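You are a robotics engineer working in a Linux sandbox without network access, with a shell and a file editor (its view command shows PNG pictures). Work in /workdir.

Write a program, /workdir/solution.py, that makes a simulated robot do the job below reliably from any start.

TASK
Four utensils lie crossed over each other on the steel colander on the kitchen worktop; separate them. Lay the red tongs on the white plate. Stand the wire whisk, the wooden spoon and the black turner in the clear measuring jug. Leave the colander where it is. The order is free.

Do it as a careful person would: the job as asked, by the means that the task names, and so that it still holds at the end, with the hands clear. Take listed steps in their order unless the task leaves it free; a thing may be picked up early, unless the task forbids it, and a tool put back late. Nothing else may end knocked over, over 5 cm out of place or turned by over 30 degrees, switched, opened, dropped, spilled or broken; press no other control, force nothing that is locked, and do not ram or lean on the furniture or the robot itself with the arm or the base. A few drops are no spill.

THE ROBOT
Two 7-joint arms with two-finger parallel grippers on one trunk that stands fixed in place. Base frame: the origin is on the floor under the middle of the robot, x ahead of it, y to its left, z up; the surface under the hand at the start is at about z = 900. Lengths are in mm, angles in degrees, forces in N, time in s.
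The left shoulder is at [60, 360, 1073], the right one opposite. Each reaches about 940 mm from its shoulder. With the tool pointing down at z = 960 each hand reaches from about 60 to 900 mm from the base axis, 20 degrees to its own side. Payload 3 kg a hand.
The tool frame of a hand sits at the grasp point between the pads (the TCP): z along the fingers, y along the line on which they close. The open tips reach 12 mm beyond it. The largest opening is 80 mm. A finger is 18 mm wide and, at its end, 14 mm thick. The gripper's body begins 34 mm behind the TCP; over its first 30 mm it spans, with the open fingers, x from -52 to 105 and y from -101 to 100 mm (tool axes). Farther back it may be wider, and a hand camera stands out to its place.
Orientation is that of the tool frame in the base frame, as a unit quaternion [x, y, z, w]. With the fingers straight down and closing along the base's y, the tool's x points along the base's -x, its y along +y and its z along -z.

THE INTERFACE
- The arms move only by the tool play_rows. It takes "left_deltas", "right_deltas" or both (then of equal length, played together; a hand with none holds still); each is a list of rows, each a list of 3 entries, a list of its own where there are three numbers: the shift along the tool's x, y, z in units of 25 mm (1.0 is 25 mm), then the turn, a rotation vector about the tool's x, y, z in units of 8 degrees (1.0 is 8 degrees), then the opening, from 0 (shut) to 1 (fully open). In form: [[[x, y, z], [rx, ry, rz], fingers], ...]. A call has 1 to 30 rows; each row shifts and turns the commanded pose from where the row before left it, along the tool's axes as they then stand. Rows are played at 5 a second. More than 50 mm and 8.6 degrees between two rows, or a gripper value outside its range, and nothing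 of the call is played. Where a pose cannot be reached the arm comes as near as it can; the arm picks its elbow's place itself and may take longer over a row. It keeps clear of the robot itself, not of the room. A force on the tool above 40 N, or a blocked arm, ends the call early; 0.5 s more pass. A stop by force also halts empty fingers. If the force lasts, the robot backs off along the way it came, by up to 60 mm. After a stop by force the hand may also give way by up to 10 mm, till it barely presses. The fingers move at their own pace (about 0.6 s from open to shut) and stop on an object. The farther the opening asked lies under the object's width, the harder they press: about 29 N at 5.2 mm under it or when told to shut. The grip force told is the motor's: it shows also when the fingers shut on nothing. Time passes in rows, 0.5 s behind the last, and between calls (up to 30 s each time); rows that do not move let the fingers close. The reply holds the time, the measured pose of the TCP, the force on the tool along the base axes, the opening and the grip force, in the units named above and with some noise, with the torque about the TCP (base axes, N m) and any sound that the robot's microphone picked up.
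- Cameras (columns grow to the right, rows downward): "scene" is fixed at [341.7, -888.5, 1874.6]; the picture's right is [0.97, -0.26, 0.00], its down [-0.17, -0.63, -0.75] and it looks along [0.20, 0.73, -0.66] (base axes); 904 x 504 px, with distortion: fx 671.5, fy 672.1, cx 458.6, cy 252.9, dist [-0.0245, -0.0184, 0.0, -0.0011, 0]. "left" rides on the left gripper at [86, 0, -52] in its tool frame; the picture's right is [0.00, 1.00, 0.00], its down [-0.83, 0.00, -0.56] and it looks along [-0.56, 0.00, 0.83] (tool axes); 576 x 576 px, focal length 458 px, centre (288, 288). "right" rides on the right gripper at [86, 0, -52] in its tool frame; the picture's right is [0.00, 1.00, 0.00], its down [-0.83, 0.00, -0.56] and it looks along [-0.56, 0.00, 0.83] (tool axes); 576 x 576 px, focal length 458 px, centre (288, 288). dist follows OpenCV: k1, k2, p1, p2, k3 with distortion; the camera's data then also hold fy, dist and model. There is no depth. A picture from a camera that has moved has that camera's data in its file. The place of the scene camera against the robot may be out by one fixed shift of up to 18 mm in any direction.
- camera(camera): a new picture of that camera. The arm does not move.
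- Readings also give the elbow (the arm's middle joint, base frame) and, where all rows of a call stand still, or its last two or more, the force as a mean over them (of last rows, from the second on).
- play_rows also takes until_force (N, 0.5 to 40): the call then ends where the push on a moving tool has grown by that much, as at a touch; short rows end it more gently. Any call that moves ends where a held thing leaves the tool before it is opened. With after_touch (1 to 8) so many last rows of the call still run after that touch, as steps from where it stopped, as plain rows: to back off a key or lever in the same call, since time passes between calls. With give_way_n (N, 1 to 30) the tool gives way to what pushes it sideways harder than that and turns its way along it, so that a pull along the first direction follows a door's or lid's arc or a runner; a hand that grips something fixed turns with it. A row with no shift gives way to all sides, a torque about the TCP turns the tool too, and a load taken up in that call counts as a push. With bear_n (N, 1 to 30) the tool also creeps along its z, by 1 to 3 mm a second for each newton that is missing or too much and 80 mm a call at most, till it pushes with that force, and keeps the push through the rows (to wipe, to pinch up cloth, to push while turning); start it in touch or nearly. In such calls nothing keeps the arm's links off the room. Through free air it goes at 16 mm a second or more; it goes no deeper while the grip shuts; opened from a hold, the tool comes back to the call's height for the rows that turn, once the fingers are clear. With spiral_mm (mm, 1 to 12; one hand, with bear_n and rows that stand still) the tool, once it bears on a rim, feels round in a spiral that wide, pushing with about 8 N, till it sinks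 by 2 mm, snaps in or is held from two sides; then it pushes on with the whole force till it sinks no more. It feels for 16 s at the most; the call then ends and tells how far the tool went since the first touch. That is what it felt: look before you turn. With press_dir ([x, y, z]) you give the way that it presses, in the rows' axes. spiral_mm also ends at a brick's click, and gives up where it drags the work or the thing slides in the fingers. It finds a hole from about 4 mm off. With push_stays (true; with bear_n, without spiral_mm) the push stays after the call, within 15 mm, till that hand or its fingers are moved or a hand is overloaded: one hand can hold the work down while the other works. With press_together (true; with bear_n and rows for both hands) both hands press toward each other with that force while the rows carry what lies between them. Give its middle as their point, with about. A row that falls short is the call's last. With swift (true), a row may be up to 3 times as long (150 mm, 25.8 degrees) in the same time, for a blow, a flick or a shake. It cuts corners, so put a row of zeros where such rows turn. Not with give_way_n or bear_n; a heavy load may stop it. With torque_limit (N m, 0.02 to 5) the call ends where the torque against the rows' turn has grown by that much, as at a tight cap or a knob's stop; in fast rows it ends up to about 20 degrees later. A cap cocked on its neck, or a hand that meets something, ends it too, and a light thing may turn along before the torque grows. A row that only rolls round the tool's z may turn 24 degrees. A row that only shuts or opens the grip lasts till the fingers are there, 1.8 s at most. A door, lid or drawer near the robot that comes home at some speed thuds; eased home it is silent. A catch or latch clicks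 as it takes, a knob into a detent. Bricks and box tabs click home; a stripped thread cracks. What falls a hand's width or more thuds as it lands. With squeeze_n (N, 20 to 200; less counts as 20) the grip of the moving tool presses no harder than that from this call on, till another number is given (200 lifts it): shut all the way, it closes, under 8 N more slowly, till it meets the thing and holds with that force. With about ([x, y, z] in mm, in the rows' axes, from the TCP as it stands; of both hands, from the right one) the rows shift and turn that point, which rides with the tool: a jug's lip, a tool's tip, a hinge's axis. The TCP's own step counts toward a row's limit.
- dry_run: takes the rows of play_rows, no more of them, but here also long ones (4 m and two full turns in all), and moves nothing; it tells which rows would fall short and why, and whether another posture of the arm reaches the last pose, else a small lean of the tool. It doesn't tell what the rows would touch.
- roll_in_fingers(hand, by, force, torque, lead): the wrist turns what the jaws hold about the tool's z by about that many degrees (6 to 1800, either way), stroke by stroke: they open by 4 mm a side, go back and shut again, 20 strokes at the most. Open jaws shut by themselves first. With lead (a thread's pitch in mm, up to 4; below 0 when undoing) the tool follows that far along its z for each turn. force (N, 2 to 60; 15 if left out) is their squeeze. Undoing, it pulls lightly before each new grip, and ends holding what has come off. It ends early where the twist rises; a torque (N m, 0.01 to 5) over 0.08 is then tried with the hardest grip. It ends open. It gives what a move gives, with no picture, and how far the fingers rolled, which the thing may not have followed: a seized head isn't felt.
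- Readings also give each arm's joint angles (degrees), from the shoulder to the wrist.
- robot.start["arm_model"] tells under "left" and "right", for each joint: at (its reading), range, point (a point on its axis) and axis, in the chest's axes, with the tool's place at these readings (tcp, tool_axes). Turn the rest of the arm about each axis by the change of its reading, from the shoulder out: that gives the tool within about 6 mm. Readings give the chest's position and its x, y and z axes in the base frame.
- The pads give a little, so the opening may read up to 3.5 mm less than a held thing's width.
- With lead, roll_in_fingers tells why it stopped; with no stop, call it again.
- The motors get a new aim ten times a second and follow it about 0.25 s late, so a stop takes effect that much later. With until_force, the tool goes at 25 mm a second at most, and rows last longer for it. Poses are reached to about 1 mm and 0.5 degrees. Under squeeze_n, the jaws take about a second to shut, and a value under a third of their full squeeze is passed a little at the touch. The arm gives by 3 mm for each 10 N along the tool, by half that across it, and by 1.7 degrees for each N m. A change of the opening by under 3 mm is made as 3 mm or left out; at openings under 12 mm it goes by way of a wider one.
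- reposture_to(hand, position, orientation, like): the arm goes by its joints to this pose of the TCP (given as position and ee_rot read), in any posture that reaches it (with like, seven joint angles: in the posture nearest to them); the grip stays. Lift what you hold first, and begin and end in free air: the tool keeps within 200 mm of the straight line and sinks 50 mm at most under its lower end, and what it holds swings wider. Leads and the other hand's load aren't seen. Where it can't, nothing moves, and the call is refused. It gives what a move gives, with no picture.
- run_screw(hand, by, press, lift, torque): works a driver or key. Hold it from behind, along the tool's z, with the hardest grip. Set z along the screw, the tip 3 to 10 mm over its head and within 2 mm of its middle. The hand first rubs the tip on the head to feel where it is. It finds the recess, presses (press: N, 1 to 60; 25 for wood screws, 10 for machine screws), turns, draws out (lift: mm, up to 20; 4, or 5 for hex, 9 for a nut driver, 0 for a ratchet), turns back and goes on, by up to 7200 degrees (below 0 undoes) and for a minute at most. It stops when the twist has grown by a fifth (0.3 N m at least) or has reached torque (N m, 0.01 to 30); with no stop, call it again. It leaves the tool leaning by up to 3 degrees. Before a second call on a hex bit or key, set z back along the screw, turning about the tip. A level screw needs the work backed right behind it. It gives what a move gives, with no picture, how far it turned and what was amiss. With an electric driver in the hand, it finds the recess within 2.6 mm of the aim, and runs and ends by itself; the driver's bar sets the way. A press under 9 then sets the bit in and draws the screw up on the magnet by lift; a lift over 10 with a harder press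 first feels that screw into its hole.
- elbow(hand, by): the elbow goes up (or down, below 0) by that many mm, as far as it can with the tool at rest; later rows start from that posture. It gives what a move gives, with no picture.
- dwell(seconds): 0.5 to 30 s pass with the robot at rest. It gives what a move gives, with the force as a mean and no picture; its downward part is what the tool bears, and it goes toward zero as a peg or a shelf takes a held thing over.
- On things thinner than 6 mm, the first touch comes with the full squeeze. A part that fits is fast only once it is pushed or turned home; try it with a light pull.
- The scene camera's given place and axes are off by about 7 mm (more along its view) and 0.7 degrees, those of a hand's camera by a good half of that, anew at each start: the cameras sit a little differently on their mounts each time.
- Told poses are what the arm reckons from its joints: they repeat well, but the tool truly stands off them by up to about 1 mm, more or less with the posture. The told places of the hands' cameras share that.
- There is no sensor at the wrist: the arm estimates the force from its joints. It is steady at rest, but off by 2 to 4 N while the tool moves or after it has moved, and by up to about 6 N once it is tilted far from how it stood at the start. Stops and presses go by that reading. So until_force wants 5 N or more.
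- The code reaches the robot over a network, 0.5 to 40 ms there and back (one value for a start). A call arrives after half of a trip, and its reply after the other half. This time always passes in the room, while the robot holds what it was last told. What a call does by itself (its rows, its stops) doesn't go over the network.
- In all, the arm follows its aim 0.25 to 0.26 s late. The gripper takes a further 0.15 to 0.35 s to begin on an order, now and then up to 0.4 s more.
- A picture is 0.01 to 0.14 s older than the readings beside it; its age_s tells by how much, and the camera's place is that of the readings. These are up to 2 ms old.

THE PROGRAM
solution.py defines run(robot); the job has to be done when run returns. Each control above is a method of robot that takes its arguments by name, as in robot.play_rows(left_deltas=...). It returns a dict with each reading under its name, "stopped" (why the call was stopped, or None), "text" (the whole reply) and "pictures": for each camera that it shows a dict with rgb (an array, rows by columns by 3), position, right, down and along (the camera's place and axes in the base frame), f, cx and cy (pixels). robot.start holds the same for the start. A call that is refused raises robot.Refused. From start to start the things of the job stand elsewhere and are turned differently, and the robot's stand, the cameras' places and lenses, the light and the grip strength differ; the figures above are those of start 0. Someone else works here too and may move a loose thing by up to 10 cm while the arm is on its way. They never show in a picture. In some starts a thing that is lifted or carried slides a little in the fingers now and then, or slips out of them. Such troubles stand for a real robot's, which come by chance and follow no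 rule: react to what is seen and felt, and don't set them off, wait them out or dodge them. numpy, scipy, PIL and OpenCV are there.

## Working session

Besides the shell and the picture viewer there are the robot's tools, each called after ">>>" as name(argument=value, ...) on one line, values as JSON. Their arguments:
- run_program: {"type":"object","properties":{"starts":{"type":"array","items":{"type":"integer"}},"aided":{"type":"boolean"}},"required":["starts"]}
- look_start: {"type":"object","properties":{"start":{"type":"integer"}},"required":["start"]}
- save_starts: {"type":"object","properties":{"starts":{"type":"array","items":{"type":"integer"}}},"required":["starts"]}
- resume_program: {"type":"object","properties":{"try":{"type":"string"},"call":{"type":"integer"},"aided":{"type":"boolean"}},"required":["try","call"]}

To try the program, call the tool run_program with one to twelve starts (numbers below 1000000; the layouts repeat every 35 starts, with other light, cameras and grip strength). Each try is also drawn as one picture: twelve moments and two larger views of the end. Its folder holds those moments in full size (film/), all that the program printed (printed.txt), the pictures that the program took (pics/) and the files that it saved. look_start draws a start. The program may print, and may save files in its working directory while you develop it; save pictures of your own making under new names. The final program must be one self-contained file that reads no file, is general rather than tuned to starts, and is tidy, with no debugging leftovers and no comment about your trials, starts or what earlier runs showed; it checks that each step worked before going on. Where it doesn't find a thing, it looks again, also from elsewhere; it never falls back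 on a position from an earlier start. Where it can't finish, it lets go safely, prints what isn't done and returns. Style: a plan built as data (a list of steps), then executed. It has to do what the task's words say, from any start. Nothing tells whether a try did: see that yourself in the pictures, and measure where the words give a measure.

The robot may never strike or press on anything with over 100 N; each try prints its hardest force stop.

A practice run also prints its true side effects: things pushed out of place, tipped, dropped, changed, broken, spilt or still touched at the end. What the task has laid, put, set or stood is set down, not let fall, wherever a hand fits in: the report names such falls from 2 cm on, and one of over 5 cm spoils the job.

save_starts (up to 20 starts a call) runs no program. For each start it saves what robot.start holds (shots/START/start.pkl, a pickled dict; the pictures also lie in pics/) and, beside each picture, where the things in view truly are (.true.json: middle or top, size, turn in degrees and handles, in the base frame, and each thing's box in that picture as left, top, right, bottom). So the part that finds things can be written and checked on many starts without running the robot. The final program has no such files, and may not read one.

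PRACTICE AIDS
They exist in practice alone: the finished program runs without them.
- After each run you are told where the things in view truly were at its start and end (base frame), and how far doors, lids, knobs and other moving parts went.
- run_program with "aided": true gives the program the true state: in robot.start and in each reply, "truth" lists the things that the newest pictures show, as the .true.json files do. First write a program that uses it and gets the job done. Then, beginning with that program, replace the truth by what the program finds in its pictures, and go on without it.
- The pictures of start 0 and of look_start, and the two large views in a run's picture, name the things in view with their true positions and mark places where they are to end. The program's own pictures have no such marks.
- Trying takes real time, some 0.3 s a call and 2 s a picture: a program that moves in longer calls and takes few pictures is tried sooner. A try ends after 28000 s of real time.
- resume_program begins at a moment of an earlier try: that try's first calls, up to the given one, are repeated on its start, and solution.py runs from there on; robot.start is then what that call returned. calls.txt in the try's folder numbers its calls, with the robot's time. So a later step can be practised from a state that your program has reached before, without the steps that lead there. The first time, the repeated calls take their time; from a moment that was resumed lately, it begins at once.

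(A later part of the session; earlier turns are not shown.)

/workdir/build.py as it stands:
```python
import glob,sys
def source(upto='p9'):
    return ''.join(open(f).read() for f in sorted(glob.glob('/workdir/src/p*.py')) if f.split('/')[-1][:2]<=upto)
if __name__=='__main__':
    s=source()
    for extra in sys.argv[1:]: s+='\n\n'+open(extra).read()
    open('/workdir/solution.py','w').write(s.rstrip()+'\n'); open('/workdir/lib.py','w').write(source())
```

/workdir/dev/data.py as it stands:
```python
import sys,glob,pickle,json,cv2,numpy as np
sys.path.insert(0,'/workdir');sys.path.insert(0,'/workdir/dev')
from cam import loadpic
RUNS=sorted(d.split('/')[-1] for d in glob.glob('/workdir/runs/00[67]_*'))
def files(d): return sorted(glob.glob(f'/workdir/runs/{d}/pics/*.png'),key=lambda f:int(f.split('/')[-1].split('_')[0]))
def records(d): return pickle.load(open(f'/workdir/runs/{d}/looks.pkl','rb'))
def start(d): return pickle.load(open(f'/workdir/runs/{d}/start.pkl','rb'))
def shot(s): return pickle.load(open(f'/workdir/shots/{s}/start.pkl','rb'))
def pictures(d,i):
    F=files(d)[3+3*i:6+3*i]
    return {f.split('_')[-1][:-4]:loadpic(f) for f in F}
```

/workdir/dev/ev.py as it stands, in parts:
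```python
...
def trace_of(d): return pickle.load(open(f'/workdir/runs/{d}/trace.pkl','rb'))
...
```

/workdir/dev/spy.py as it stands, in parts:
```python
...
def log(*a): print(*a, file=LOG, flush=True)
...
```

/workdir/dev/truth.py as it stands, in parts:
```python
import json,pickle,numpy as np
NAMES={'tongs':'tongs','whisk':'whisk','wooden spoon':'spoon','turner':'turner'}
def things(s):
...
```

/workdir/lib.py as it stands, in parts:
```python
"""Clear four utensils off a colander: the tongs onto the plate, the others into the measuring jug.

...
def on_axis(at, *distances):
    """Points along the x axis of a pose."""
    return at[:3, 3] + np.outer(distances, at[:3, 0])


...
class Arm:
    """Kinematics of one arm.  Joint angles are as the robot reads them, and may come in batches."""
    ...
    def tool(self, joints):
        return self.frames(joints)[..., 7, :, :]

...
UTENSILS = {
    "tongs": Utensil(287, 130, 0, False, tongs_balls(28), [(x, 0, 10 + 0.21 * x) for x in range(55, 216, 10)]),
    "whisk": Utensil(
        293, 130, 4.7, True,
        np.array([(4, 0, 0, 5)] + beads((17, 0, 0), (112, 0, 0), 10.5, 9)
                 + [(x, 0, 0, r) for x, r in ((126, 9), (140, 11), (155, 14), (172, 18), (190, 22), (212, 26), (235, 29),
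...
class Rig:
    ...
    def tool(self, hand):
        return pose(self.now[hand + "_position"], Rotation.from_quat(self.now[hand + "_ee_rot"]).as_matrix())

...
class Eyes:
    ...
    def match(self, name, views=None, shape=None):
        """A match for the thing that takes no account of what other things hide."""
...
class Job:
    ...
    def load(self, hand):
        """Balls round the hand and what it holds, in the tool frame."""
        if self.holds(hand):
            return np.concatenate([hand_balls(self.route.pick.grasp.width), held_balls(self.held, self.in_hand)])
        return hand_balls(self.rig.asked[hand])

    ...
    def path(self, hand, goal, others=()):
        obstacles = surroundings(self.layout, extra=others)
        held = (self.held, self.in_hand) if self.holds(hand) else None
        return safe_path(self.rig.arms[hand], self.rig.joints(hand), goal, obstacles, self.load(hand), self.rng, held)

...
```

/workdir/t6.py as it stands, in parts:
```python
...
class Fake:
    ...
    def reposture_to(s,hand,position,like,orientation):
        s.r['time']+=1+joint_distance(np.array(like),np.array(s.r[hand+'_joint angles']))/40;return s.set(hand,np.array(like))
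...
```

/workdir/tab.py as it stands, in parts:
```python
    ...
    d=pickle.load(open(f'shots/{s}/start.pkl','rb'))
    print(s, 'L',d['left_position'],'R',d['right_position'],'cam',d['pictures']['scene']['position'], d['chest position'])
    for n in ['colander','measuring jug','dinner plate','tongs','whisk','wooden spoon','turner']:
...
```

```bash
cd /workdir && cat > /tmp/piv.py <<'E'
import glob,re,numpy as np,collections
tot=collections.Counter()
for d in sorted(glob.glob('/workdir/runs/0*')):
    try: L=open(d+'/log.txt').read().split('\n')
    except: continue
    if int(d.split('/')[-1][:3])<9: continue
    last=None;step=''
    for l in L:
        if m:=re.match(r'#(\d+) t\d+ (\w+) ?(\w*)',l):
            step=m[2]
            if step in('grip','take'): last=None;tot[m[3]]+=1
        if m:=re.match(r'\s+#(\d+) t(\d+) inhand (\w+) \[(.*)\] w (.*)',l):
            p=np.array(m[4].split(),float).reshape(2,3);u=p[1]-p[0];u/=np.linalg.norm(u)+1e-9
            if last is not None:
                a=np.degrees(np.arccos(np.clip(u@last[0],-1,1)));s=np.linalg.norm(p[1]-last[1])
                if (a>8 or s>12) and m[3]!='whisk' and m[3]!='tongs': print(d[-12:],m[1],step,m[3],'turn %.0f shift %.0f'%(a,s),'centre',p[1],'w',m[5])
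                elif (a>8 or s>12): print('      ',d[-12:],m[1],step,m[3],'turn %.0f shift %.0f'%(a,s))
            last=u,p[1]
print(tot)
E
python3 /tmp/piv.py
```

```text
       /009_start13 80 take whisk turn 9 shift 15
       s/010_start1 107 take whisk turn 24 shift 44
       s/010_start1 108 put whisk turn 14 shift 23
       s/010_start4 65 put tongs turn 26 shift 26
       s/010_start4 68 put tongs turn 14 shift 26
       s/010_start4 76 choose_place tongs turn 19 shift 32
       s/010_start4 81 choose_place tongs turn 20 shift 31
       s/010_start7 80 take whisk turn 23 shift 36
       s/010_start7 81 put whisk turn 9 shift 13
       s/010_start7 82 put whisk turn 8 shift 11
       s/010_start7 83 put whisk turn 12 shift 17
       s/010_start7 85 put whisk turn 14 shift 22
       s/011_start4 25 take whisk turn 24 shift 39
       s/011_start4 29 take whisk turn 12 shift 21
       s/011_start4 30 take whisk turn 16 shift 27
       s/012_start1 145 choose_place whisk turn 25 shift 40
       /012_start12 228 take whisk turn 25 shift 32
       /012_start14 67 take whisk turn 19 shift 27
       /012_start17 115 choose_place whisk turn 8 shift 15
       /012_start17 116 choose_place whisk turn 21 shift 37
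       s/012_start7 77 take whisk turn 22 shift 32
       s/012_start7 89 choose_place whisk turn 9 shift 11
       /013_start12 101 choose_place whisk turn 9 shift 15
       /013_start17 83 choose_place whisk turn 12 shift 19
       /013_start17 84 choose_place whisk turn 10 shift 16
       /013_start22 73 take whisk turn 21 shift 36
       /013_start22 81 take whisk turn 17 shift 32
/013_start22 217 put turner turn 18 shift 166 centre [110.  25. 151.] w 0.0
       /013_start34 120 take whisk turn 24 shift 22
       /016_start56 91 lift whisk turn 7 shift 13
       /016_start58 72 lift whisk turn 10 shift 19
       /016_start60 92 lift whisk turn 17 shift 29
       /016_start66 65 lift whisk turn 25 shift 37
/016_start66 139 put spoon turn 33 shift 39 centre [-45.  -1.  38.] w 10.4
       /016_start67 90 choose_place whisk turn 14 shift 21
Counter({'whisk': 56, 'spoon': 55, 'tongs': 47, 'turner': 45})
```

```bash
cd /workdir && cat > solution.py <<'E'
import sys; sys.path.insert(0,'/workdir')
from lib import *
np.set_printoptions(precision=0, suppress=True, linewidth=170)
def run(robot):
    import pickle
    st = pickle.load(open('/workdir/runs/016_start66/start.pkl','rb'))
    arm = Arm('right', st)
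    a = np.array(robot.start['right_joint angles']); b = np.array([24.7,33.5,0.2,69.9,-27.6,92.2,-154.5])
    def show(r):
        t = r.get('truth') or []
        t = t if isinstance(t, list) else t['things']
        print(np.array(r['right_position']), r.get('right_force'), r.get('stopped'), [(x['name'][:8], x['centre'], x.get('handles', [[]])[:1]) for x in t if x['name'] in ('wooden spoon','measuring jug','turner', 'black turner')])
    show(robot.start)
    for q in np.linspace(a, b, 9)[1:]:
        t = arm.tool(q)
        show(robot.reposture_to(hand='right', position=t[:3,3].tolist(), like=q.tolist(), orientation=Rotation.from_matrix(t[:3,:3]).as_quat().tolist()))
E
python3 - <<'E'
import sys;sys.path.insert(0,'/workdir/dev')
from st import *
from ev import trace_of
T=trace_of('016_start66');e=T['events'][29]
for n,t in e['truth'].items(): print(n, on_axis(t,0,UTENSILS[n].length).ravel() if n in UTENSILS else t[:3,3], t[:3,2].round(2))
E
```

```text
colander [760. -90.   0.] [0. 0. 1.]
jug [ 624. -250.    0.] [ 0. -0.  1.]
plate [707. 159.   0.] [0. 0. 1.]
tongs [818.8 256.9 942.4 599.   72.5 934.9] [-0. -0.  1.]
whisk [ 615.5 -202.5  906.9  644.6 -362.5 1150.6] [-0.1  0.8  0.6]
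spoon [ 600. -143. 1083.  899. -143. 1083.] [0. 0. 1.]
turner [ 598.   -48.9 1033.   925.   -55.1 1033. ] [0. 0. 1.]
```

>>> resume_program(try="016_start66", call=138, aided=true)

```text
start 66: the program ran to its end; ended at 287 s after 8 calls; force stops 0; side effects: none; picture: runs/019_start66/film.png
truly, at the start (base frame, mm): tongs middle [735.0, -85.0, 1048.0], turned -90.0 degrees; dinner plate middle [707.0, 159.0, 912.0], turned 178.0 degrees; whisk middle [849.0, -87.0, 1044.0], turned -79.0 degrees; measuring jug middle [624.0, -265.0, 972.0], turned -90.0 degrees; wooden spoon middle [760.0, -140.0, 1032.0], turned 0.0 degrees; turner middle [761.0, -51.0, 1032.0], turned 0.0 degrees; colander middle [760.0, -90.0, 962.0], turned 0.0 degrees
truly, at the end (base frame, mm): tongs middle [705.0, 143.0, 939.0], turned -140.0 degrees; dinner plate middle [707.0, 159.0, 912.0], turned 178.0 degrees; whisk middle [630.0, -282.0, 1028.0], turned -65.0 degrees; measuring jug middle [624.0, -265.0, 972.0], turned -90.0 degrees; wooden spoon middle [703.0, -159.0, 1030.0], turned 0.0 degrees; turner middle [761.0, -52.0, 1032.0], turned -1.0 degrees; colander middle [760.0, -90.0, 962.0], turned 0.0 degrees; top kitchen drawer middle [745.0, -15.0, 774.0], slid to 0.0 (shut 0.0, open 410.0); hood light switch middle [825.0, -380.0, 1395.0], turned to 7.0 degrees (shut -7.0, open 7.0)
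truly, parts that move: top kitchen drawer slides from 0 (shut) to 410 (open) mm: 0 at the start, 0 to 0 on the way, 0 at the end; hood light switch turns from -7 (shut) to 7 (open) degrees: 7 at the start, 7 to 7 on the way, 7 at the end
[ 791. -161. 1064.] [0.0, 0.7, -0.5] None [('measurin', [624.0, -265.0, 972.0], [[624.0, -345.0, 980.0]]), ('wooden s', [738.0, -157.0, 1068.0], [[679.0, -154.0, 1070.0]]), ('turner', [761.0, -52.0, 1032.0], [[656.0, -50.0, 1033.0]])]
[ 779. -158. 1061.] [0.1, 0.2, 0.1] None [('measurin', [624.0, -265.0, 972.0], [[624.0, -345.0, 980.0]]), ('wooden s', [726.0, -156.0, 1065.0], [[667.0, -154.0, 1067.0]]), ('turner', [761.0, -52.0, 1032.0], [[656.0, -50.0, 1033.0]])]
[ 766. -157. 1060.] [0.1, 0.8, 0.5] None [('measurin', [624.0, -265.0, 972.0], [[624.0, -345.0, 980.0]]), ('wooden s', [714.0, -155.0, 1064.0], [[654.0, -153.0, 1067.0]]), ('turner', [761.0, -52.0, 1032.0], [[656.0, -50.0, 1033.0]])]
[ 755. -157. 1060.] [0.8, 0.3, 0.1] None [('measurin', [624.0, -265.0, 972.0], [[624.0, -345.0, 980.0]]), ('wooden s', [703.0, -160.0, 1031.0], [[643.0, -160.0, 1031.0]]), ('turner', [761.0, -52.0, 1032.0], [[656.0, -51.0, 1033.0]])]
[ 755. -157. 1059.] [0.8, 0.3, 0.0] stopped (right hand): the held thing left the tool; the commanded pose is now the measured one [('measurin', [624.0, -265.0, 972.0], [[624.0, -345.0, 980.0]]), ('wooden s', [703.0, -159.0, 1030.0], [[643.0, -160.0, 1031.0]]), ('turner', [761.0, -52.0, 1032.0], [[656.0, -51.0, 1033.0]])]
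[ 735. -160. 1064.] [0.4, 0.7, 0.3] None [('measurin', [624.0, -265.0, 972.0], [[624.0, -345.0, 980.0]]), ('wooden s', [703.0, -159.0, 1030.0], [[643.0, -160.0, 1031.0]]), ('turner', [761.0, -52.0, 1032.0], [[656.0, -51.0, 1033.0]])]
[ 726. -162. 1069.] [0.9, 1.8, 0.1] None [('measurin', [624.0, -265.0, 972.0], [[624.0, -345.0, 980.0]]), ('wooden s', [703.0, -159.0, 1030.0], [[643.0, -160.0, 1031.0]]), ('turner', [761.0, -52.0, 1032.0], [[656.0, -51.0, 1033.0]])]
[ 717. -164. 1074.] [0.2, 0.3, -1.2] None [('measurin', [624.0, -265.0, 972.0], [[624.0, -345.0, 980.0]]), ('wooden s', [703.0, -159.0, 1030.0], [[643.0, -160.0, 1031.0]]), ('turner', [761.0, -52.0, 1032.0], [[656.0, -51.0, 1033.0]])]
[ 710. -167. 1082.] [0.5, 0.8, -0.9] None [('measurin', [624.0, -265.0, 972.0], [[624.0, -345.0, 980.0]]), ('wooden s', [703.0, -159.0, 1030.0], [[643.0, -160.0, 1031.0]]), ('turner', [761.0, -52.0, 1032.0], [[656.0, -51.0, 1033.0]])]
```

```bash
cd /workdir && python3 build.py dev/spy.py && cat src/p6_views.py
```

```text
# ---------------------------------------------------------------------------------- outlines

def trace(corners, reach=0.0, weight=1.0, step=14.0):
    """A line through corners (x, y, z, three half axes, angle), cut into short pieces.

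    A corner is that point of its ellipsoid which, to the eye, stands out farthest at that angle from the shape's axis.
    Colours are compared reach mm to either side of the line.  The thing lies on the line's right.
    """
    corners = np.array([(*corner, 0, 0, 0, 0)[:7] for corner in corners], float)
    change = np.diff(corners, axis=0)
    counts = np.maximum(np.linalg.norm(change[:, :3], axis=1) / step, np.abs(change[:, 6]) / 24)
    rows = np.concatenate([np.linspace(a, b, max(round(count), 1), endpoint=False)
                           for a, b, count in zip(corners, corners[1:], counts)] + [corners[-1:]])
    return np.column_stack([rows, np.full(len(rows), reach), weight * (np.arange(len(rows)) < len(rows) - 1)])


def both_sides(corners, *options, **more):
    """A line, and its mirror image about the shape's axis."""
    line = trace(corners, *options, **more)
    back = line[::-1] * [1, -1, 1, 1, 1, 1, -1, 1, 1]
    back[:, 8] = line[:, 8]
    return np.concatenate([line, back])


def arc(radius, height, count, *options, start=180, end=0):
    return both_sides(radius * heading(np.linspace(start, end, count + 1)) + height * UP, *options, step=np.inf)


@dataclass
class Tint:
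    """A colour in hues, how much it varies, and how small a step toward it counts in full."""
    colour: tuple
    spread: tuple
    step: float = 1.0
    strict: float = 0.5     # what it costs if the thing is not of this colour


class Shape:
    """How a thing looks.  freedom: the shifts and turns, in its own frame, that move its outline by about 1 mm."""

    def __init__(self, tint, freedom, *lines, axis=(1, 0, 0)):
        rows = np.concatenate(lines).astype(np.float32)
        self.tint, self.freedom, self.axis = tint, np.array(freedom, float), np.array(axis, np.float32)
        self.centres, self.radii, self.angles = rows[:, :3], rows[:, 3:6], np.radians(rows[:, 6:7])
        self.reach, self.weights = rows[:-1, 7], rows[:-1, 8] / rows[:, 8].sum()
        side = np.where(self.radii.any(1), rows[:, 6], rows[:, 1] - rows[:, 1].mean())
        self.sides = np.column_stack([side[:-1] + side[1:] > 0, side[:-1] + side[1:] <= 0]).astype(np.float32)
        self.middle = (self.centres.min(0) + self.centres.max(0)) / 2

    def seen_from(self, eyes):
        """The corners as each eye sees them, and how squarely it does."""
        sight = unit(self.centres - eyes[:, None])
        lengthwise = sight @ self.axis
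        way = (np.cos(self.angles) * (self.axis - lengthwise[..., None] * sight)
               + np.sin(self.angles) * (sight @ np.cross(self.axis, np.eye(3, dtype=np.float32))))
        square = np.where(self.radii.any(1), np.minimum(4 * (1 - lengthwise ** 2), 1), 1)
        return self.centres + self.radii * unit(self.radii * way), square


def tongs_shape(spread):
    def arm(x, side, *rest):
        return (x, side * (4.0 + spread * (x - 18) / 255), 0, *rest)

    lines = [both_sides([(13, 0, 0, 8, 8, 3, 180), (13, 0, 0, 8, 8, 3, 120)], 1.5)]
    for s in (-1, 1):
        for sense in (1, -1):
            lines += [trace([arm(x, s, *radii, sense * angle) for x, *radii, angle in corners][::sense], reach, step=21)
                      for reach, corners in (
                          (2, [(44, 0, 2.5, 9.5, 90), (190, 0, 2, 9.5, 90)]), (0, [(191, 0, 1.5, 7, 90), (232, 0, 1.5, 6, 90)]),
                          (2.5, [(259, 28, 4, 15, angle) for angle in (130, 105, 90, 75, 50, 0)]))]
    return Shape(Tint((-1.35, 1.2, 0.72), (0.6, 0.3, 0.35)), (1.4, 1, 1, 1.5, 0.5, 0.5), *lines)


def whisk_shape(tinted):
    """The handle mirrors what is round it, so its colour is worth heeding only to tell it from other things."""
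    def balloon(share, weight):
        return both_sides([(x, 0, 0, long * share ** 0.3, share * r, share * r, angle) for x, long, r, angle in (
            (130, 0, 5.5, 90), (152, 0, 10, 90), (180, 0, 18, 90), (204, 0, 24, 90), (230, 53, 27, 93), (230, 53, 27, 78),
            (230, 53, 27, 60), (230, 53, 27, 36))], 0, weight)

    return Shape(
        Tint((-0.35, 0.04, 0.06), (0.9, 0.25, 0.22), strict=0.3), (1.4, 1, 1, 0, 0.5, 0.5),
        both_sides([(11, 0, 0, 1, 10, 10, 180), (11, 0, 0, 1, 10, 10, 90), (117, 0, 0, 0, 10, 10, 90)], 3 * tinted, step=10),
        both_sides([(117, 0, 0, 5, 10, 10, 90), (117, 0, 0, 5, 10, 10, 45)], 2 * tinted), balloon(1, 1), balloon(0.55, 0.4))


BLACK = Tint((-1.7, 0.08, 0.1), (0.5, 0.22, 0.25))
PAD_LINES = ([(2.5, 40, 12.3), (6, 40, 12.2), (8.5, 49.5, 10.5), (8.5, 49.6, -4.8)], [(8.5, 49.6, -4.8), (8.5, 40.2, -4.8)],
             [(-7.9, 40, 5.9), (-7.7, 40, 9.1), (-5.6, 40, 11.6), (-1.6, 40, 12.2)],
             [(8.5, 48.3, -5), (-8.4, 48.2, -5), (-8.4, 40.1, -4.8), (-8.1, 40, 1.5)])
PADS = Shape(BLACK, (1, 1, 1, 0, 0, 0), *[both_sides(line, reach, step=2.2) for line, reach in zip(PAD_LINES, (0.8, 0, 0.8, 0.8))])
SHAPES = {
    "kitchen": Shape(Tint((-0.65, 0.21, 0.6), (0.7, 0.25, 0.25)), (1, 1, 0, 0, 0, 0.2), trace(
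        [(9, 3, TOP), (9, WORKTOP[1], TOP), (*WORKTOP, TOP), (WORKTOP[0], 3, TOP), (9, 3, TOP)], 14, step=35)),
    "plate": Shape(Tint((-0.3, 0.03, 0.06), (0.5, 0.25, 0.22)), (1, 1, 0, 0, 0, 0), arc(114, PLATE_RIM - 3, 24, 9)),
    "colander": Shape(
        Tint((-0.9, 0.08, 0.12), (1.2, 0.25, 0.25), strict=0.2), (1, 1, 0, 0, 0, 0.7),
        arc(119.5, 1024, 24, 5), arc(113, 1024, 20, 0, 0.7),
        *[both_sides([(s * x, y, 1022) for x, y in ((120, 30), (136, 29), (144, 24), (146, 14), (146, 0))], step=8)
          for s in (-1, 1)], axis=UP),
    "jug": Shape(
        Tint((-0.4, 0.0, 0.0), (2.0, 0.3, 0.3), step=0.3, strict=0), (1, 1, 0, 0, 0, 1.2),
        arc(59, JUG_RIM, 15, 4, start=140), both_sides([(-72, 0, 1044), (-69, 8, 1044), (-46, 37, 1045)], 4, step=10),
        arc(48, TOP + 3, 12, 4), both_sides([(0, 0, 908, 50, 50, 0, 90), (0, 0, 1030, 58, 58, 0, 90)], 4),
        both_sides([(62, 10, 1039), (82, 10, 1037), (94, 10, 1022), (96, 9, 930)], 0, 0.7), axis=UP),
    "tongs": tongs_shape(27),
    "whisk": whisk_shape(tinted=True),
    "spoon": Shape(
        Tint((-0.8, 0.42, 0.6), (0.7, 0.2, 0.3), step=0.5), (1.4, 1, 1, 3, 0.5, 0.5),
        both_sides([(5, 0, 0, 5, 6.3, 6.3, 180), (5, 0, 0, 5, 6.3, 6.3, 90), (214, 0, 0, 0, 6.3, 6.3, 90)], 3),
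        both_sides([(258, 0, 1.5, 41, 24, 5, angle) for angle in (145, 125, 110, 97, 84, 70, 52, 28, 0)], 3)),
    "turner": Shape(
        BLACK, (1.4, 1, 1, 2, 0.5, 0.5),
        both_sides([(10, 0, 0, 12, 12, 6, 180), (10, 0, 0, 12, 12, 6, 90), (55, 0, 1, 0, 11.5, 7, 90), (119, 0, 2, 0, 9, 6, 90)], 3),
        both_sides([(123, 0, 3.5, 0, 4.7, 2.5, 90), (160, 0, 5, 0, 4.7, 2.5, 90), (192, 0, 3, 0, 4.7, 2.5, 90),
                    (220, 0, -3, 0, 4.7, 2.5, 90)], 2),
        both_sides([(224, 7, -7), (228, 20, -7), (248, 32, -6), (270, 36, -5), (316, 37, -2), (325, 28, -2), (325, 0, -2)], 3)),
}
HELD_SHAPES = {**SHAPES, "tongs": tongs_shape(1), "whisk": whisk_shape(tinted=False)}


# ---------------------------------------------------------------------------------- pictures

def blurred(image, sigma):
    return cv2.GaussianBlur(image, (0, 0), sigma)


def sample(image, spots):
    """The image's values at spots (n, m), given as column + 1j * row; 0 outside."""
    spots = np.ascontiguousarray(spots, np.complex64)
    return cv2.remap(image, spots.view(np.float32).reshape(*spots.shape, 2), None, cv2.INTER_LINEAR)


def hues(rgb):
    """Lightness, redness and yellowness, on scales that a camera's gains only shift."""
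    mix = np.array([(0.3, 0.45, 0.25), (1, -1, 0), (0.5, 0.5, -1)], np.float32)
    return np.log((rgb.astype(np.float32) + 20) / 275) @ mix.T


def thin_edges(colours):
    """Edges one pixel wide, as vectors: their strength, up to 1, at twice their angle."""
    smooth = blurred(colours, 0.8)
    run = cv2.Sobel(smooth, -1, 0, 1, scale=1 / 8) - 1j * cv2.Sobel(smooth, -1, 1, 0, scale=1 / 8)
    double = (run * run).sum(-1)
    power = np.abs(double) + 1e-9
    rows, columns = np.indices(power.shape)
    across = 1j * np.sqrt(double / power)
    crest = np.all([power >= sample(power, columns + 1j * rows + side * across) for side in (-1, 1)], 0)
    edges = 1.4 * crest * double / (power + blurred(power, 3) + 0.008 ** 2 + 6 * np.median(power))
    return np.dstack([edges.real, edges.imag]).astype(np.float32)


class View:
    """A picture without its distortion, the pose of the camera that took it, and balls round the robot as it then stood."""

    def __init__(self, name, picture, camera, robot=np.zeros((0, 4))):
        self.name, self.camera, self.robot, self.focal = name, camera, robot, picture["f"]
        self.centre = complex(picture["cx"] - 0.5, picture["cy"] - 0.5)
        rgb = np.asarray(picture["rgb"])
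        if picture.get("dist") is not None:
            lens, plain = (np.array([(self.focal, 0, self.centre.real), (0, fy, self.centre.imag), (0, 0, 1)])
                           for fy in (picture.get("fy", self.focal), self.focal))
            source = cv2.initUndistortRectifyMap(lens, np.array(picture["dist"]), None, plain, rgb.shape[1::-1], cv2.CV_32FC1)
            rgb = cv2.remap(rgb, *source, cv2.INTER_CUBIC, borderMode=cv2.BORDER_REPLICATE)
        self.rgb, self.colours, self.edges = rgb, blurred(hues(rgb), 0.7), thin_edges(hues(rgb))
        self.glare = cv2.erode(cv2.inRange(rgb, (251, 201, 0), (255, 255, 255)), np.ones((9, 9), np.uint8)) > 0
        self.maps = {}

    def edges_at(self, spots, sigma):
        """The edges within about sigma pixels of the spots."""
        if sigma not in self.maps:
            wide = blurred(self.edges, sigma) * np.float32(sigma * 2.5)
            size = np.linalg.norm(wide, axis=-1, keepdims=True) + 1e-6
            self.maps[sigma] = (1000 * wide * np.tanh(size) / size).astype(np.int16)
        return sample(self.maps[sigma], spots) / np.float32(1000)

    def distance_at(self, spots, tint, sigma):
        """How far the colour at the spots is from the tint."""
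        if (tint.colour, sigma) not in self.maps:
            off = (self.colours - np.float32(tint.colour)) / np.float32(tint.spread)
            self.maps[tint.colour, sigma] = cv2.convertScaleAbs(blurred(np.minimum(np.sqrt(dot(off, off)), 4), sigma / 2) * 60)
        return sample(self.maps[tint.colour, sigma], spots) / np.float32(60)

    def project(self, seen):
        """The spots and depths of points given in the camera's frame."""
        depth = np.maximum(seen[..., 2], 1)
        return self.centre + (seen[..., 0] + 1j * seen[..., 1]) * (self.focal / depth), depth

    def cover(self, balls, kitchen):
        """For each pixel, the depth at which the furniture, the robot and these balls begin to hide things."""
        balls = np.concatenate([self.robot, balls])
        spots, depths = self.project(apply(inverse(self.camera), balls[:, :3]))
        image = np.full(self.rgb.shape[:2], 9999, np.float32)
        for i in np.argsort(-depths):
            if depths[i] > balls[i, 3] and abs(spots[i]) < 9999:
                cv2.circle(image, (round(spots[i].real), round(spots[i].imag)), round(self.focal * balls[i, 3] / depths[i]),
                           float(depths[i]), -1)
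        if kitchen is not None:
            rows, columns = np.mgrid[4:image.shape[0]:8, 4:image.shape[1]:8]
            sights = np.dstack([columns - self.centre.real, rows - self.centre.imag, 0 * rows + self.focal]) / self.focal
            depths = free_sight(kitchen, self.camera[:3, 3], sights @ self.camera[:3, :3].T).astype(np.float32)
            image = np.minimum(image, cv2.resize(depths, image.shape[::-1], interpolation=cv2.INTER_LINEAR))
        image[self.glare] = 0
        return image

    def pieces(self, shape, poses):
        """The pieces of the shape's outline at each pose: their spots, directions, depths and weights."""
        local = (inverse(self.camera) @ poses).astype(np.float32)
        corners, square = shape.seen_from(-(local[:, None, :3, 3] @ local[:, :3, :3])[:, 0])
        spots, depth = self.project(corners @ np.swapaxes(local[:, :3, :3], 1, 2) + local[:, None, :3, 3])
        run = np.diff(spots, axis=1)
        return spots[:, :-1] + run / 2, run / (np.abs(run) + 1e-6), depth[:, 1:], square[:, 1:] * shape.weights

    def evidence(self, shape, poses, tolerance, cover):
        """For each pose and each side of the outline: how well the picture bears it out, and how much of it it shows.

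        Both come to 1 at most for the two sides together; what is far away counts less.
        """
        spots, run, depth, weight = self.pieces(shape, poses)
        weight *= ((sample(cover, spots) > depth) & (depth > 40)) * np.minimum(500 / depth, 1)
        sigma = 1.7 * 2 ** (min(round(np.log2(1 + (tolerance * self.focal / np.median(depth[::7]) / 1.7) ** 2)), 6) / 2)
        edge, double = self.edges_at(spots, sigma), run * run
        edge = edge[..., 0] * double.real + edge[..., 1] * double.imag
        inward = 1j * run * np.maximum(shape.reach * self.focal / depth, np.float32(0.7 * sigma))
        inside, outside = (self.distance_at(spots + side * inward, shape.tint, sigma) for side in (1, -1))
        colour = np.tanh((outside - inside) / shape.tint.step) / 2 - shape.tint.strict * np.clip(inside - 1.3, 0, 1)
        return np.array([weight * np.where(shape.reach > 0, edge / 2 + colour, edge), weight]) @ shape.sides


def nudges(steps, pivot=np.zeros(3)):
    """Poses from steps (..., 6): a shift, and a rotation vector in degrees about the pivot."""
    rotation = Rotation.from_rotvec(steps[..., 3:].reshape(-1, 3), degrees=True).as_matrix().reshape(*steps.shape[:-1], 3, 3)
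    return pose(steps[..., :3] + pivot - rotation @ pivot, rotation)


def climb(rate, spread, rng, rounds=12, count=150):
    """The step for which rate(steps) is highest, sought by drawing steps ever closer round the best."""
    middle, scatter = np.zeros(len(spread)), np.diag(spread)
    for _ in range(rounds):
        steps = middle + rng.normal(size=(count, len(scatter))) @ scatter
        best = steps[np.argsort(-rate(steps))[:count // 7]]
        middle, scatter = best.mean(0), (best - middle) / len(best) ** 0.5
    return middle
```

```bash
cd /workdir && cat src/p7_eyes.py
```

```text
def no_bias(_):
    return 0.0


class Match:
    """Fits a shape to several views at once.  bias(poses) adds what is known beforehand to their evidence."""

    def __init__(self, shape, views, rng, blockers=np.zeros((0, 4)), kitchen=None):
        self.shape, self.rng = shape, rng
        self.views = [(view, view.cover(blockers, kitchen)) for view in views]

    def evidence(self, poses, tolerance):
        """The evidence of all views for each pose."""
        return in_batches(lambda some: sum(view.evidence(self.shape, some, tolerance, cover)[0].sum(1)
                                           for view, cover in self.views), poses, 1200)

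    def around(self, at, size, count):
        """Poses scattered round at."""
        steps = self.rng.normal(size=at.shape[:-2] + (count, 6)) * self.shape.freedom * size
        steps[..., 0, :] = 0
        return at[..., None, :, :] @ nudges(steps, self.shape.middle)

    def search(self, poses, tolerance, keep, bias=no_bias):
        """Let the best of the poses improve step by step, ever fewer of them, till one is left."""
        poses, finest = poses[np.argsort(-self.evidence(poses, tolerance))[:keep]], tolerance / 4
        while len(poses) > 1:
            tried = self.around(poses, tolerance / 2, int(np.clip(2400 / len(poses), 16, 60)))
            flat = tried.reshape(-1, 4, 4)
            scores = (self.evidence(flat, tolerance) + bias(flat)).reshape(len(poses), -1)
            best = np.argsort(-scores.max(1))[:int(0.55 * len(poses))]
            poses, tolerance = tried[best, scores.argmax(1)[best]], max(0.8 * tolerance, finest)
        return self.polish(poses[0], tolerance, bias)

    def polish(self, at, tolerance, bias):
        """The best pose close to at, turned any way round the shape's axis."""
        def rate(poses):
            return self.evidence(poses, tolerance) + bias(poses)

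        if self.shape.freedom[3:] @ self.shape.axis:
            spun = at @ nudges(np.outer(np.arange(0, 360, 4), np.append([0, 0, 0], self.shape.axis)))
            at = spun[rate(spun).argmax()]
        for tolerance in (tolerance, 0.4 * tolerance):
            step = climb(lambda steps: rate(at @ nudges(steps, self.shape.middle)), self.shape.freedom * tolerance, self.rng)
            at = at @ nudges(step, self.shape.middle)
        return at

    def finding(self, at, bias=no_bias):
        score, shown = sum(view.evidence(self.shape, at[None], 1.0, cover)[:, 0] for view, cover in self.views)
        overall = score.sum() / (shown.sum() + 0.1)
        return Finding(at, score.sum() + np.sum(bias(at[None])), shown.sum(), ((score + 0.1 * overall) / (shown + 0.1)).min())

    def find(self, poses, tolerance, keep, bias=no_bias):
        return self.finding(self.search(poses, tolerance, keep, bias), bias)


@dataclass
class Finding:
    at: np.ndarray
    score: float            # evidence and bias, to compare findings by
    shown: float            # how much of the outline the views show: 1 for all of it in one near view
    quality: float          # evidence for what is shown, on the outline's weaker side

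    @property
    def certainty(self):
        return min(self.quality, self.score / (self.shown + 0.5))


# ---------------------------------------------------------------------------------- where things may be

def nearness(old, stations, weight):
    """A bias for poses whose stations (distance along the axis, leeway) stay where they were."""
    points, leeway = np.outer([s[0] for s in stations], [1, 0, 0]), np.array([s[1] for s in stations])

    def bias(poses):
        square = ((apply(poses, points) - apply(old, points)) ** 2).sum(-1)
        spin = 1 - poses[:, :3, 1] @ old[:3, 1]
        return -weight * ((square / (square + leeway ** 2)).sum(-1) + np.minimum(8 * spin, 1.2))
    return bias


def pinched(tool, in_hand):
    """A bias for poses in which a held utensil has done no more than turn and slide between the pads."""
    def nearest(local):
        axis, origin = local[..., :3, 0], local[..., :3, 3]
        return origin - dot(origin, axis)[..., None] * axis

    def bias(poses):
        local = inverse(tool) @ poses
        off = (nearest(local) - nearest(in_hand) * [1, 0, 1]) / [8, 2.5, 8]
        return -0.02 * ((local[:, 1, 0] / 0.07) ** 2 + dot(off, off))
    return bias


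def support(name, obstacles):
    """A bias for poses in which both halves of the utensil rest on something."""
    balls = UTENSILS[name].balls
    halves = balls[balls[:, 0] < UTENSILS[name].balance], balls[balls[:, 0] >= UTENSILS[name].balance]

    def bias(poses):
        gaps = np.array([obstacles.gap_at(poses, half) for half in halves])
        middle = apply(inverse(obstacles.kitchen) @ poses, np.array([(UTENSILS[name].balance, 0, 0)]))[:, 0]
        on_brink = (middle[:, 0] < WORKTOP[0] + 18) & (middle[:, 2] < TOP + 30)
        return -sum(weight * gaps ** 2 / (gaps ** 2 + size ** 2) for weight, size in ((0.08, 3), (0.15, 18))).sum(0) - on_brink
    return bias


def spots_on_top(kitchen, count, rng):
    return apply(kitchen, rng.uniform((WORKTOP[0] + 25, -1100, 0), (-30, -30, 0), (count, 3)))


def spots_round(centre, radius, count, rng):
    return centre + radius * np.sqrt(rng.random((count, 1))) * heading(rng.uniform(0, 360, count))


def lying(name, middles, rng):
    """Poses of a utensil that lies about level, its middle at these points."""
    count, utensil = len(middles), UTENSILS[name]
    spin = rng.normal(0, 6, count) + 180 * (name == "turner") * (rng.random(count) < 0.2)
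    rotation = turn("ZYX", rng.uniform(0, 360, count), rng.normal(-utensil.slope, 1.5, count), spin)
    return pose(middles, rotation) @ pose((-utensil.length / 2, 0, 0))


def leaning(name, centre, wall, reach, count, rng, upended=0.35):
    """Poses of a utensil that leans on a vessel's rim, one end resting within reach of its centre."""
    foot = spots_round(centre, reach, count, rng)
    foot[:, 2] = np.interp(np.hypot(*(foot - centre).T[:2]), *wall.T, right=TOP) + 7
    axis = unit(centre + (wall[-1, 0] - 5) * heading(rng.uniform(0, 360, count)) + (wall[-1, 1] + 6) * UP - foot)
    head_down = rng.random((count, 1)) < upended
    foot, axis = foot + head_down * UTENSILS[name].length * axis, np.where(head_down, -axis, axis)
    return pose(foot, turn("ZYX", np.degrees(np.arctan2(axis[:, 1], axis[:, 0])), -np.degrees(np.arcsin(axis[:, 2])),
                           rng.uniform(0, 360, count)))


def propped(name, feet, rng):
    """Poses of a utensil with either end at these points, and the other held up by something."""
    count = len(feet)
    head_down = 180 * (rng.random(count) < 0.35)
    slanted = pose(feet, turn("ZY", rng.uniform(0, 360, count), -rng.uniform(10, 60, count)))
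    return slanted @ pose(np.outer(head_down > 0, (UTENSILS[name].length, 0, 0)), turn("ZX", head_down, rng.uniform(0, 360, count)))


def guesses(name, layout, rng):
    """Groups of poses that a thing may have, the likeliest group first."""
    if name in VESSELS:
        yield pose(spots_on_top(layout.kitchen, 30000, rng), turn("z", rng.uniform(0, 360, 30000)))
        return
    centres = {vessel: layout.things[vessel][:3, 3] for vessel in VESSELS if vessel in layout.things}
    if "colander" in centres:
        yield lying(name, spots_round(centres["colander"], 135, 40000, rng) + rng.uniform(1029, 1053, (40000, 1)) * UP, rng)
    if "jug" in centres:
        yield leaning(name, centres["jug"], JUG_WALL, JUG_FOOT - 6, 15000, rng)
    if "plate" in centres:
        yield np.concatenate([lying(name, spots_round(centres["plate"], 110, 20000, rng) + (PLATE_RIM + 10) * UP, rng),
                              leaning(name, centres["plate"], PLATE_WALL, 300, 15000, rng)])
    yield lying(name, spots_on_top(layout.kitchen, 120000, rng) + (TOP + 8 + 2.5 * UTENSILS[name].slope) * UP, rng)
    if "colander" in centres:
        yield np.concatenate([leaning(name, centres["colander"], COLANDER_WALL, reach, 40000, rng) for reach in (110, 340)])
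        yield propped(name, spots_round(centres["colander"], 380, 150000, rng) + (TOP + 8) * UP, rng)


def displaced(name, at, count, rng):
    """Poses of a thing that has been pushed a little way."""
    middle = apply(at, SHAPES[name].middle[None])[0] * [1, 1, 0]
    return pose(spots_round(middle, 115, count, rng), turn("z", rng.normal(0, 20, count))) @ shifted(at, -middle)


def apart(name, one, other):
    """How far a thing's ends are in one pose from where they are in another."""
    ends = (0, UTENSILS[name].length if name in UTENSILS else 0)
    return np.linalg.norm(on_axis(one, *ends) - on_axis(other, *ends), axis=1).max()


def tidied(name, at):
    """A utensil's pose with z as far up as its symmetry allows, and at rest on the worktop if it all but is."""
    if name not in UTENSILS:
        return at
    if name == "whisk":
        at = at @ pose(rotation=turn("x", np.degrees(np.arctan2(-at[2, 1], at[2, 2]))))
    elif name != "turner" and at[2, 2] < 0:
        at = at @ pose(rotation=turn("x", 180))
    balance = np.array([UTENSILS[name].balance, 0, 0])
    roll, pitch = grid(np.arange(-12, 13, 3) * (name != "whisk"), np.arange(-3, 3.1, 0.25))
    rested = resting(name, at @ nudges(np.column_stack([np.zeros((len(roll), 3)), roll, pitch, 0 * roll]), balance), TOP)
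    lowest = rested[apply(rested, balance[None])[:, 0, 2].argmin()]
    return lowest if apart(name, at, lowest) < 9 else at


# ---------------------------------------------------------------------------------- the eyes

LOOKING_ORDER = ("colander", "plate", "jug", "spoon", "turner", "tongs", "whisk")     # what bears others comes first
GOOD_QUALITY = {"kitchen": 0.15, "colander": 0.15, "plate": 0.35, "jug": 0.16,
                "spoon": 0.18, "turner": 0.13, "tongs": 0.16, "whisk": 0.26}
COLANDER_SHELL = np.array([(*r * heading(way)[:2], z, 13) for r, z in ((60, 925), (80, 945), (93, 968), (101, 990), (104, 1010))
                           for way in np.arange(0.0, 360, 11)])


def either_way(name, match, found, bias):
    """The finding, or a better one with the utensil end for end."""
    if name not in UTENSILS:
        return found
    turned = found.at @ pose((UTENSILS[name].length, 0, 0), turn("z", 180))
    slid = turned @ pose(np.outer(np.arange(-60, 61, 20), (1, 0, 0)))
    other = match.find(match.around(slid, 10, 400).reshape(-1, 4, 4), 6, 30, bias)
    return other if other.score > 1.05 * found.score else found


class Eyes:
    """Keeps the layout up to date with what the cameras show."""

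    def __init__(self, rig, layout):
        self.rig, self.layout = rig, layout
        self.rng = np.random.default_rng(0)
        self.views = []
        self.seen = set()           # the things that the latest views bear out
        self.missed = set()         # those that they would show, but do not
        self.carried = {}           # the pose of a utensil that is in a hand
        for hand in HANDS:
            self.calibrate(hand, View(hand, rig.robot.start["pictures"][hand], rig.camera(hand)))

    def calibrate(self, hand, view):
        """Find where a hand's camera really sits from how it shows the open fingers."""
        match = Match(PADS, [view], self.rng)
        pads = match.find(match.around(self.rig.tool(hand), 6, 20000), 0.8, 60)
        if pads.quality > 0.2:
            self.rig.mounts[hand] = inverse(pads.at) @ view.camera

    def add_views(self, cameras=CAMERAS):
        robot = np.concatenate([self.rig.body(hand, opening=self.rig.width(hand), spare=0) for hand in HANDS])
        self.views += [View(name, self.rig.robot.camera(camera=name)["pictures"][name], self.rig.camera(name), robot)
                       for name in cameras]

    def renew_views(self):
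        self.views, self.carried = [], {}
        self.seen.clear()
        self.missed.clear()
        self.add_views()

    def match(self, name, views=None, shape=None):
        """A match for the thing that takes no account of what other things hide."""
        blockers = [np.zeros((0, 4))]
        for other, at in {**self.layout.things, **self.carried}.items():
            if other != name and other in UTENSILS:
                blockers.append(placed(UTENSILS[other].balls, at))
            elif other != name and other == "colander":
                blockers.append(placed(COLANDER_SHELL, at))
        return Match(shape or SHAPES[name], views or self.views, self.rng, np.concatenate(blockers),
                     None if name == "kitchen" else self.layout.kitchen)

    def bias(self, name):
        if name not in UTENSILS:
            return no_bias
        return support(name, surroundings(self.layout, LOOKING_ORDER[LOOKING_ORDER.index(name):]))

    def find_kitchen(self):
        """Find the worktop before the robot, and with it how the scene camera really stands; gives whether it did."""
        count, near = 60000, self.match("kitchen", [view for view in self.views if view.name in HANDS])
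        stands = pose(self.rng.uniform((-1450, -900, 0), (-750, 300, 0), (count, 3)), turn("z", self.rng.uniform(-70, 70, count)))
        rough = self.match("kitchen").search(inverse(stands), 24, 300)
        found = near.find(near.around(rough, 14, 4000), 8, 60)
        if found.score > GOOD_QUALITY["kitchen"]:
            self.layout.kitchen = found.at
            for tolerance in (16, 8, 4):
                self.align("scene", tolerance)
        return self.layout.kitchen is not None

    def align(self, camera, tolerance):
        """Correct a camera's mount till its views show the known things where they are."""
        views = [view for view in self.views if view.name == camera]
        known = [(self.match(name, [view]), view.camera, at)
                 for name, at in {"kitchen": self.layout.kitchen, **self.layout.things}.items() for view in views]
        if camera in HANDS:
            fixed, spread = PADS.middle, np.array([0, 0, 0, 0.1, 0.1, 0.1])
        else:
            fixed, spread = apply(self.layout.kitchen, SHAPES["kitchen"].middle[None])[0], np.array([1, 1, 1.5, 0.06, 0.06, 0.06])
        pivot = apply(inverse(self.rig.mounts[camera]), fixed[None])[0]

        def rate(steps):
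            back = inverse(nudges(steps * spread * tolerance, pivot))
            return (sum(match.evidence(eye @ back @ inverse(eye) @ at, tolerance) for match, eye, at in known)
                    - 0.005 * dot(steps, steps))

        change = nudges(climb(rate, np.ones(6), self.rng, 8, 100) * spread * tolerance, pivot)
        self.rig.mounts[camera] = self.rig.mounts[camera] @ change
        for view in views:
            view.camera = view.camera @ change

    def adjust(self):
        """Make cameras and things agree, by turns."""
        for tolerance in (5, 3.5, 2.5, 2):
            for camera in CAMERAS:
                self.align(camera, tolerance)
            self.layout.kitchen = self.match("kitchen").polish(self.layout.kitchen, tolerance, no_bias)
            for name, at in self.layout.things.items():
                self.layout.things[name] = tidied(name, self.match(name).polish(at, tolerance, self.bias(name)))

    def update(self, names=LOOKING_ORDER):
        """Go over these things anew: forget what is plainly gone, and seek what is unknown or shows only faintly."""
        for name in sorted(names, key=LOOKING_ORDER.index):
            found = self.follow(name) if name in self.layout.things else None
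            if found and name in self.missed:
                del self.layout.things[name]
            self.seek(name, found)

    def follow(self, name):
        """Find a thing about where it was."""
        old, good = self.layout.things[name], GOOD_QUALITY[name]
        match, bias = self.match(name), self.bias(name)
        stay = nearness(old, [(0, 5), (UTENSILS[name].length if name in UTENSILS else 0, 5)], 0.04)
        found = near = match.find(match.around(old, 4, 600), 4, 8, lambda poses: stay(poses) + bias(poses))
        if near.quality < 1.6 * good and near.shown > 0.15:
            poses = [displaced(name, old, 6000, self.rng), match.around(old, 25, 6000)]
            if name in UTENSILS and old[2, 0] > 0.5 and "jug" in self.layout.things:
                poses.append(leaning(name, self.layout.things["jug"][:3, 3], JUG_WALL, JUG_FOOT - 6, 8000, self.rng, 0))
            wide = match.find(np.concatenate(poses), 7, 60, bias)
            if wide.certainty > good and wide.shown > 0.45 and wide.score > near.score + 0.15 * abs(near.score) + 0.4 * good:
                found = wide
        self.seen.discard(name)
        self.missed.discard(name)
        if found.quality > 0.7 * good:
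            self.seen.add(name)
            before, after = match.evidence(np.array([old, found.at]), 4)
            if (found.shown > 0.7 and apart(name, old, found.at) < 6) or before < min(0.3 + 0.6 * found.shown, 0.75) * after:
                self.layout.things[name] = tidied(name, found.at)
        elif found.quality < good / 2 and found.shown > 0.6:
            self.missed.add(name)
        return found

    def seek(self, name, known):
        """Find a thing wherever it may be, unless a known finding is beyond doubt; then see which way round it is."""
        match, bias, good, best = self.match(name), self.bias(name), GOOD_QUALITY[name], known
        for group in guesses(name, self.layout, self.rng):
            if best and best.certainty > 1.3 * good:
                break
            best = max(filter(None, (best, match.find(group, 8, 200, bias))), key=lambda found: found.score)
        best = either_way(name, match, best, bias)
        if best is not known and best.certainty > good:
            self.layout.things[name] = tidied(name, best.at)
            self.seen.add(name)
            self.missed.discard(name)

    def follow_all(self):
        for name in LOOKING_ORDER:
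            if name in self.layout.things:
                self.follow(name)

    def find_in_hand(self, hand, name, old):
        """The pose of a held utensil in the tool frame, and whether the views leave no doubt of it."""
        views = [view for view in self.views if (view.name, name) != (hand, "whisk")]      # its wires are a maze from close by
        match, tool = self.match(name, views, HELD_SHAPES[name]), self.rig.tool(hand)
        stay = nearness(tool @ old, [(inverse(old)[0, 3], 4), (0, 15), (UTENSILS[name].length, 15)], 0.04)
        pinch = pinched(tool, old)
        steps = self.rng.normal(size=(12000, 6)) * (12, 1, 5, 3, 35, 3) * self.rng.random((12000, 1)) ** 0.6
        found = match.find(tool @ nudges(steps) @ old, 5, 100, lambda poses: stay(poses) + pinch(poses))
        new = realigned(old, inverse(tool) @ found.at) if found.quality > 0.85 * GOOD_QUALITY[name] else old
        self.carried = {name: tool @ new}
        return new, found.quality > 1.25 * GOOD_QUALITY[name] and found.shown > 0.5 and apart(name, old, new) < 15
```

```bash
cd /workdir && python3 build.py && python3 - <<'E'
import ast,re,collections
src=open('solution.py').read();t=ast.parse(src)
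words=collections.Counter(re.findall(r'\w+',src))
for n in ast.walk(t):
    names=[]
    if isinstance(n,(ast.FunctionDef,ast.ClassDef)): names=[n.name]
    elif isinstance(n,ast.Name) and isinstance(n.ctx,ast.Store): names=[n.id]
    elif isinstance(n,ast.arg): names=[n.arg]
    elif isinstance(n,ast.alias): names=[n.asname or n.name]
    elif isinstance(n,ast.Attribute) and isinstance(n.ctx,ast.Store): names=[n.attr]
    for x in names:
        if words[x]<2: print('unused',x,n.lineno)
for f in ast.walk(t):
    if isinstance(f,ast.FunctionDef):
        loads={n.id for n in ast.walk(f) if isinstance(n,ast.Name) and isinstance(n.ctx,ast.Load)}
        st={n.id for n in ast.walk(f) if isinstance(n,ast.Name) and isinstance(n.ctx,ast.Store)}|{a.arg for a in f.args.args}
        if (u:=st-loads-{'_','self'}): print(f.name,u)
L=src.split('\n');print(len(L),collections.Counter(len(l)//5*5 for l in L if len(l)>120))
E
python3 build.py dev/spy.py; cp -r src /tmp/src_v6
```

```text
unused least_squares 11
unused minimize 11
unused RIM_HEIGHT 240
2125 Counter({120: 23, 125: 22, 130: 8})
```

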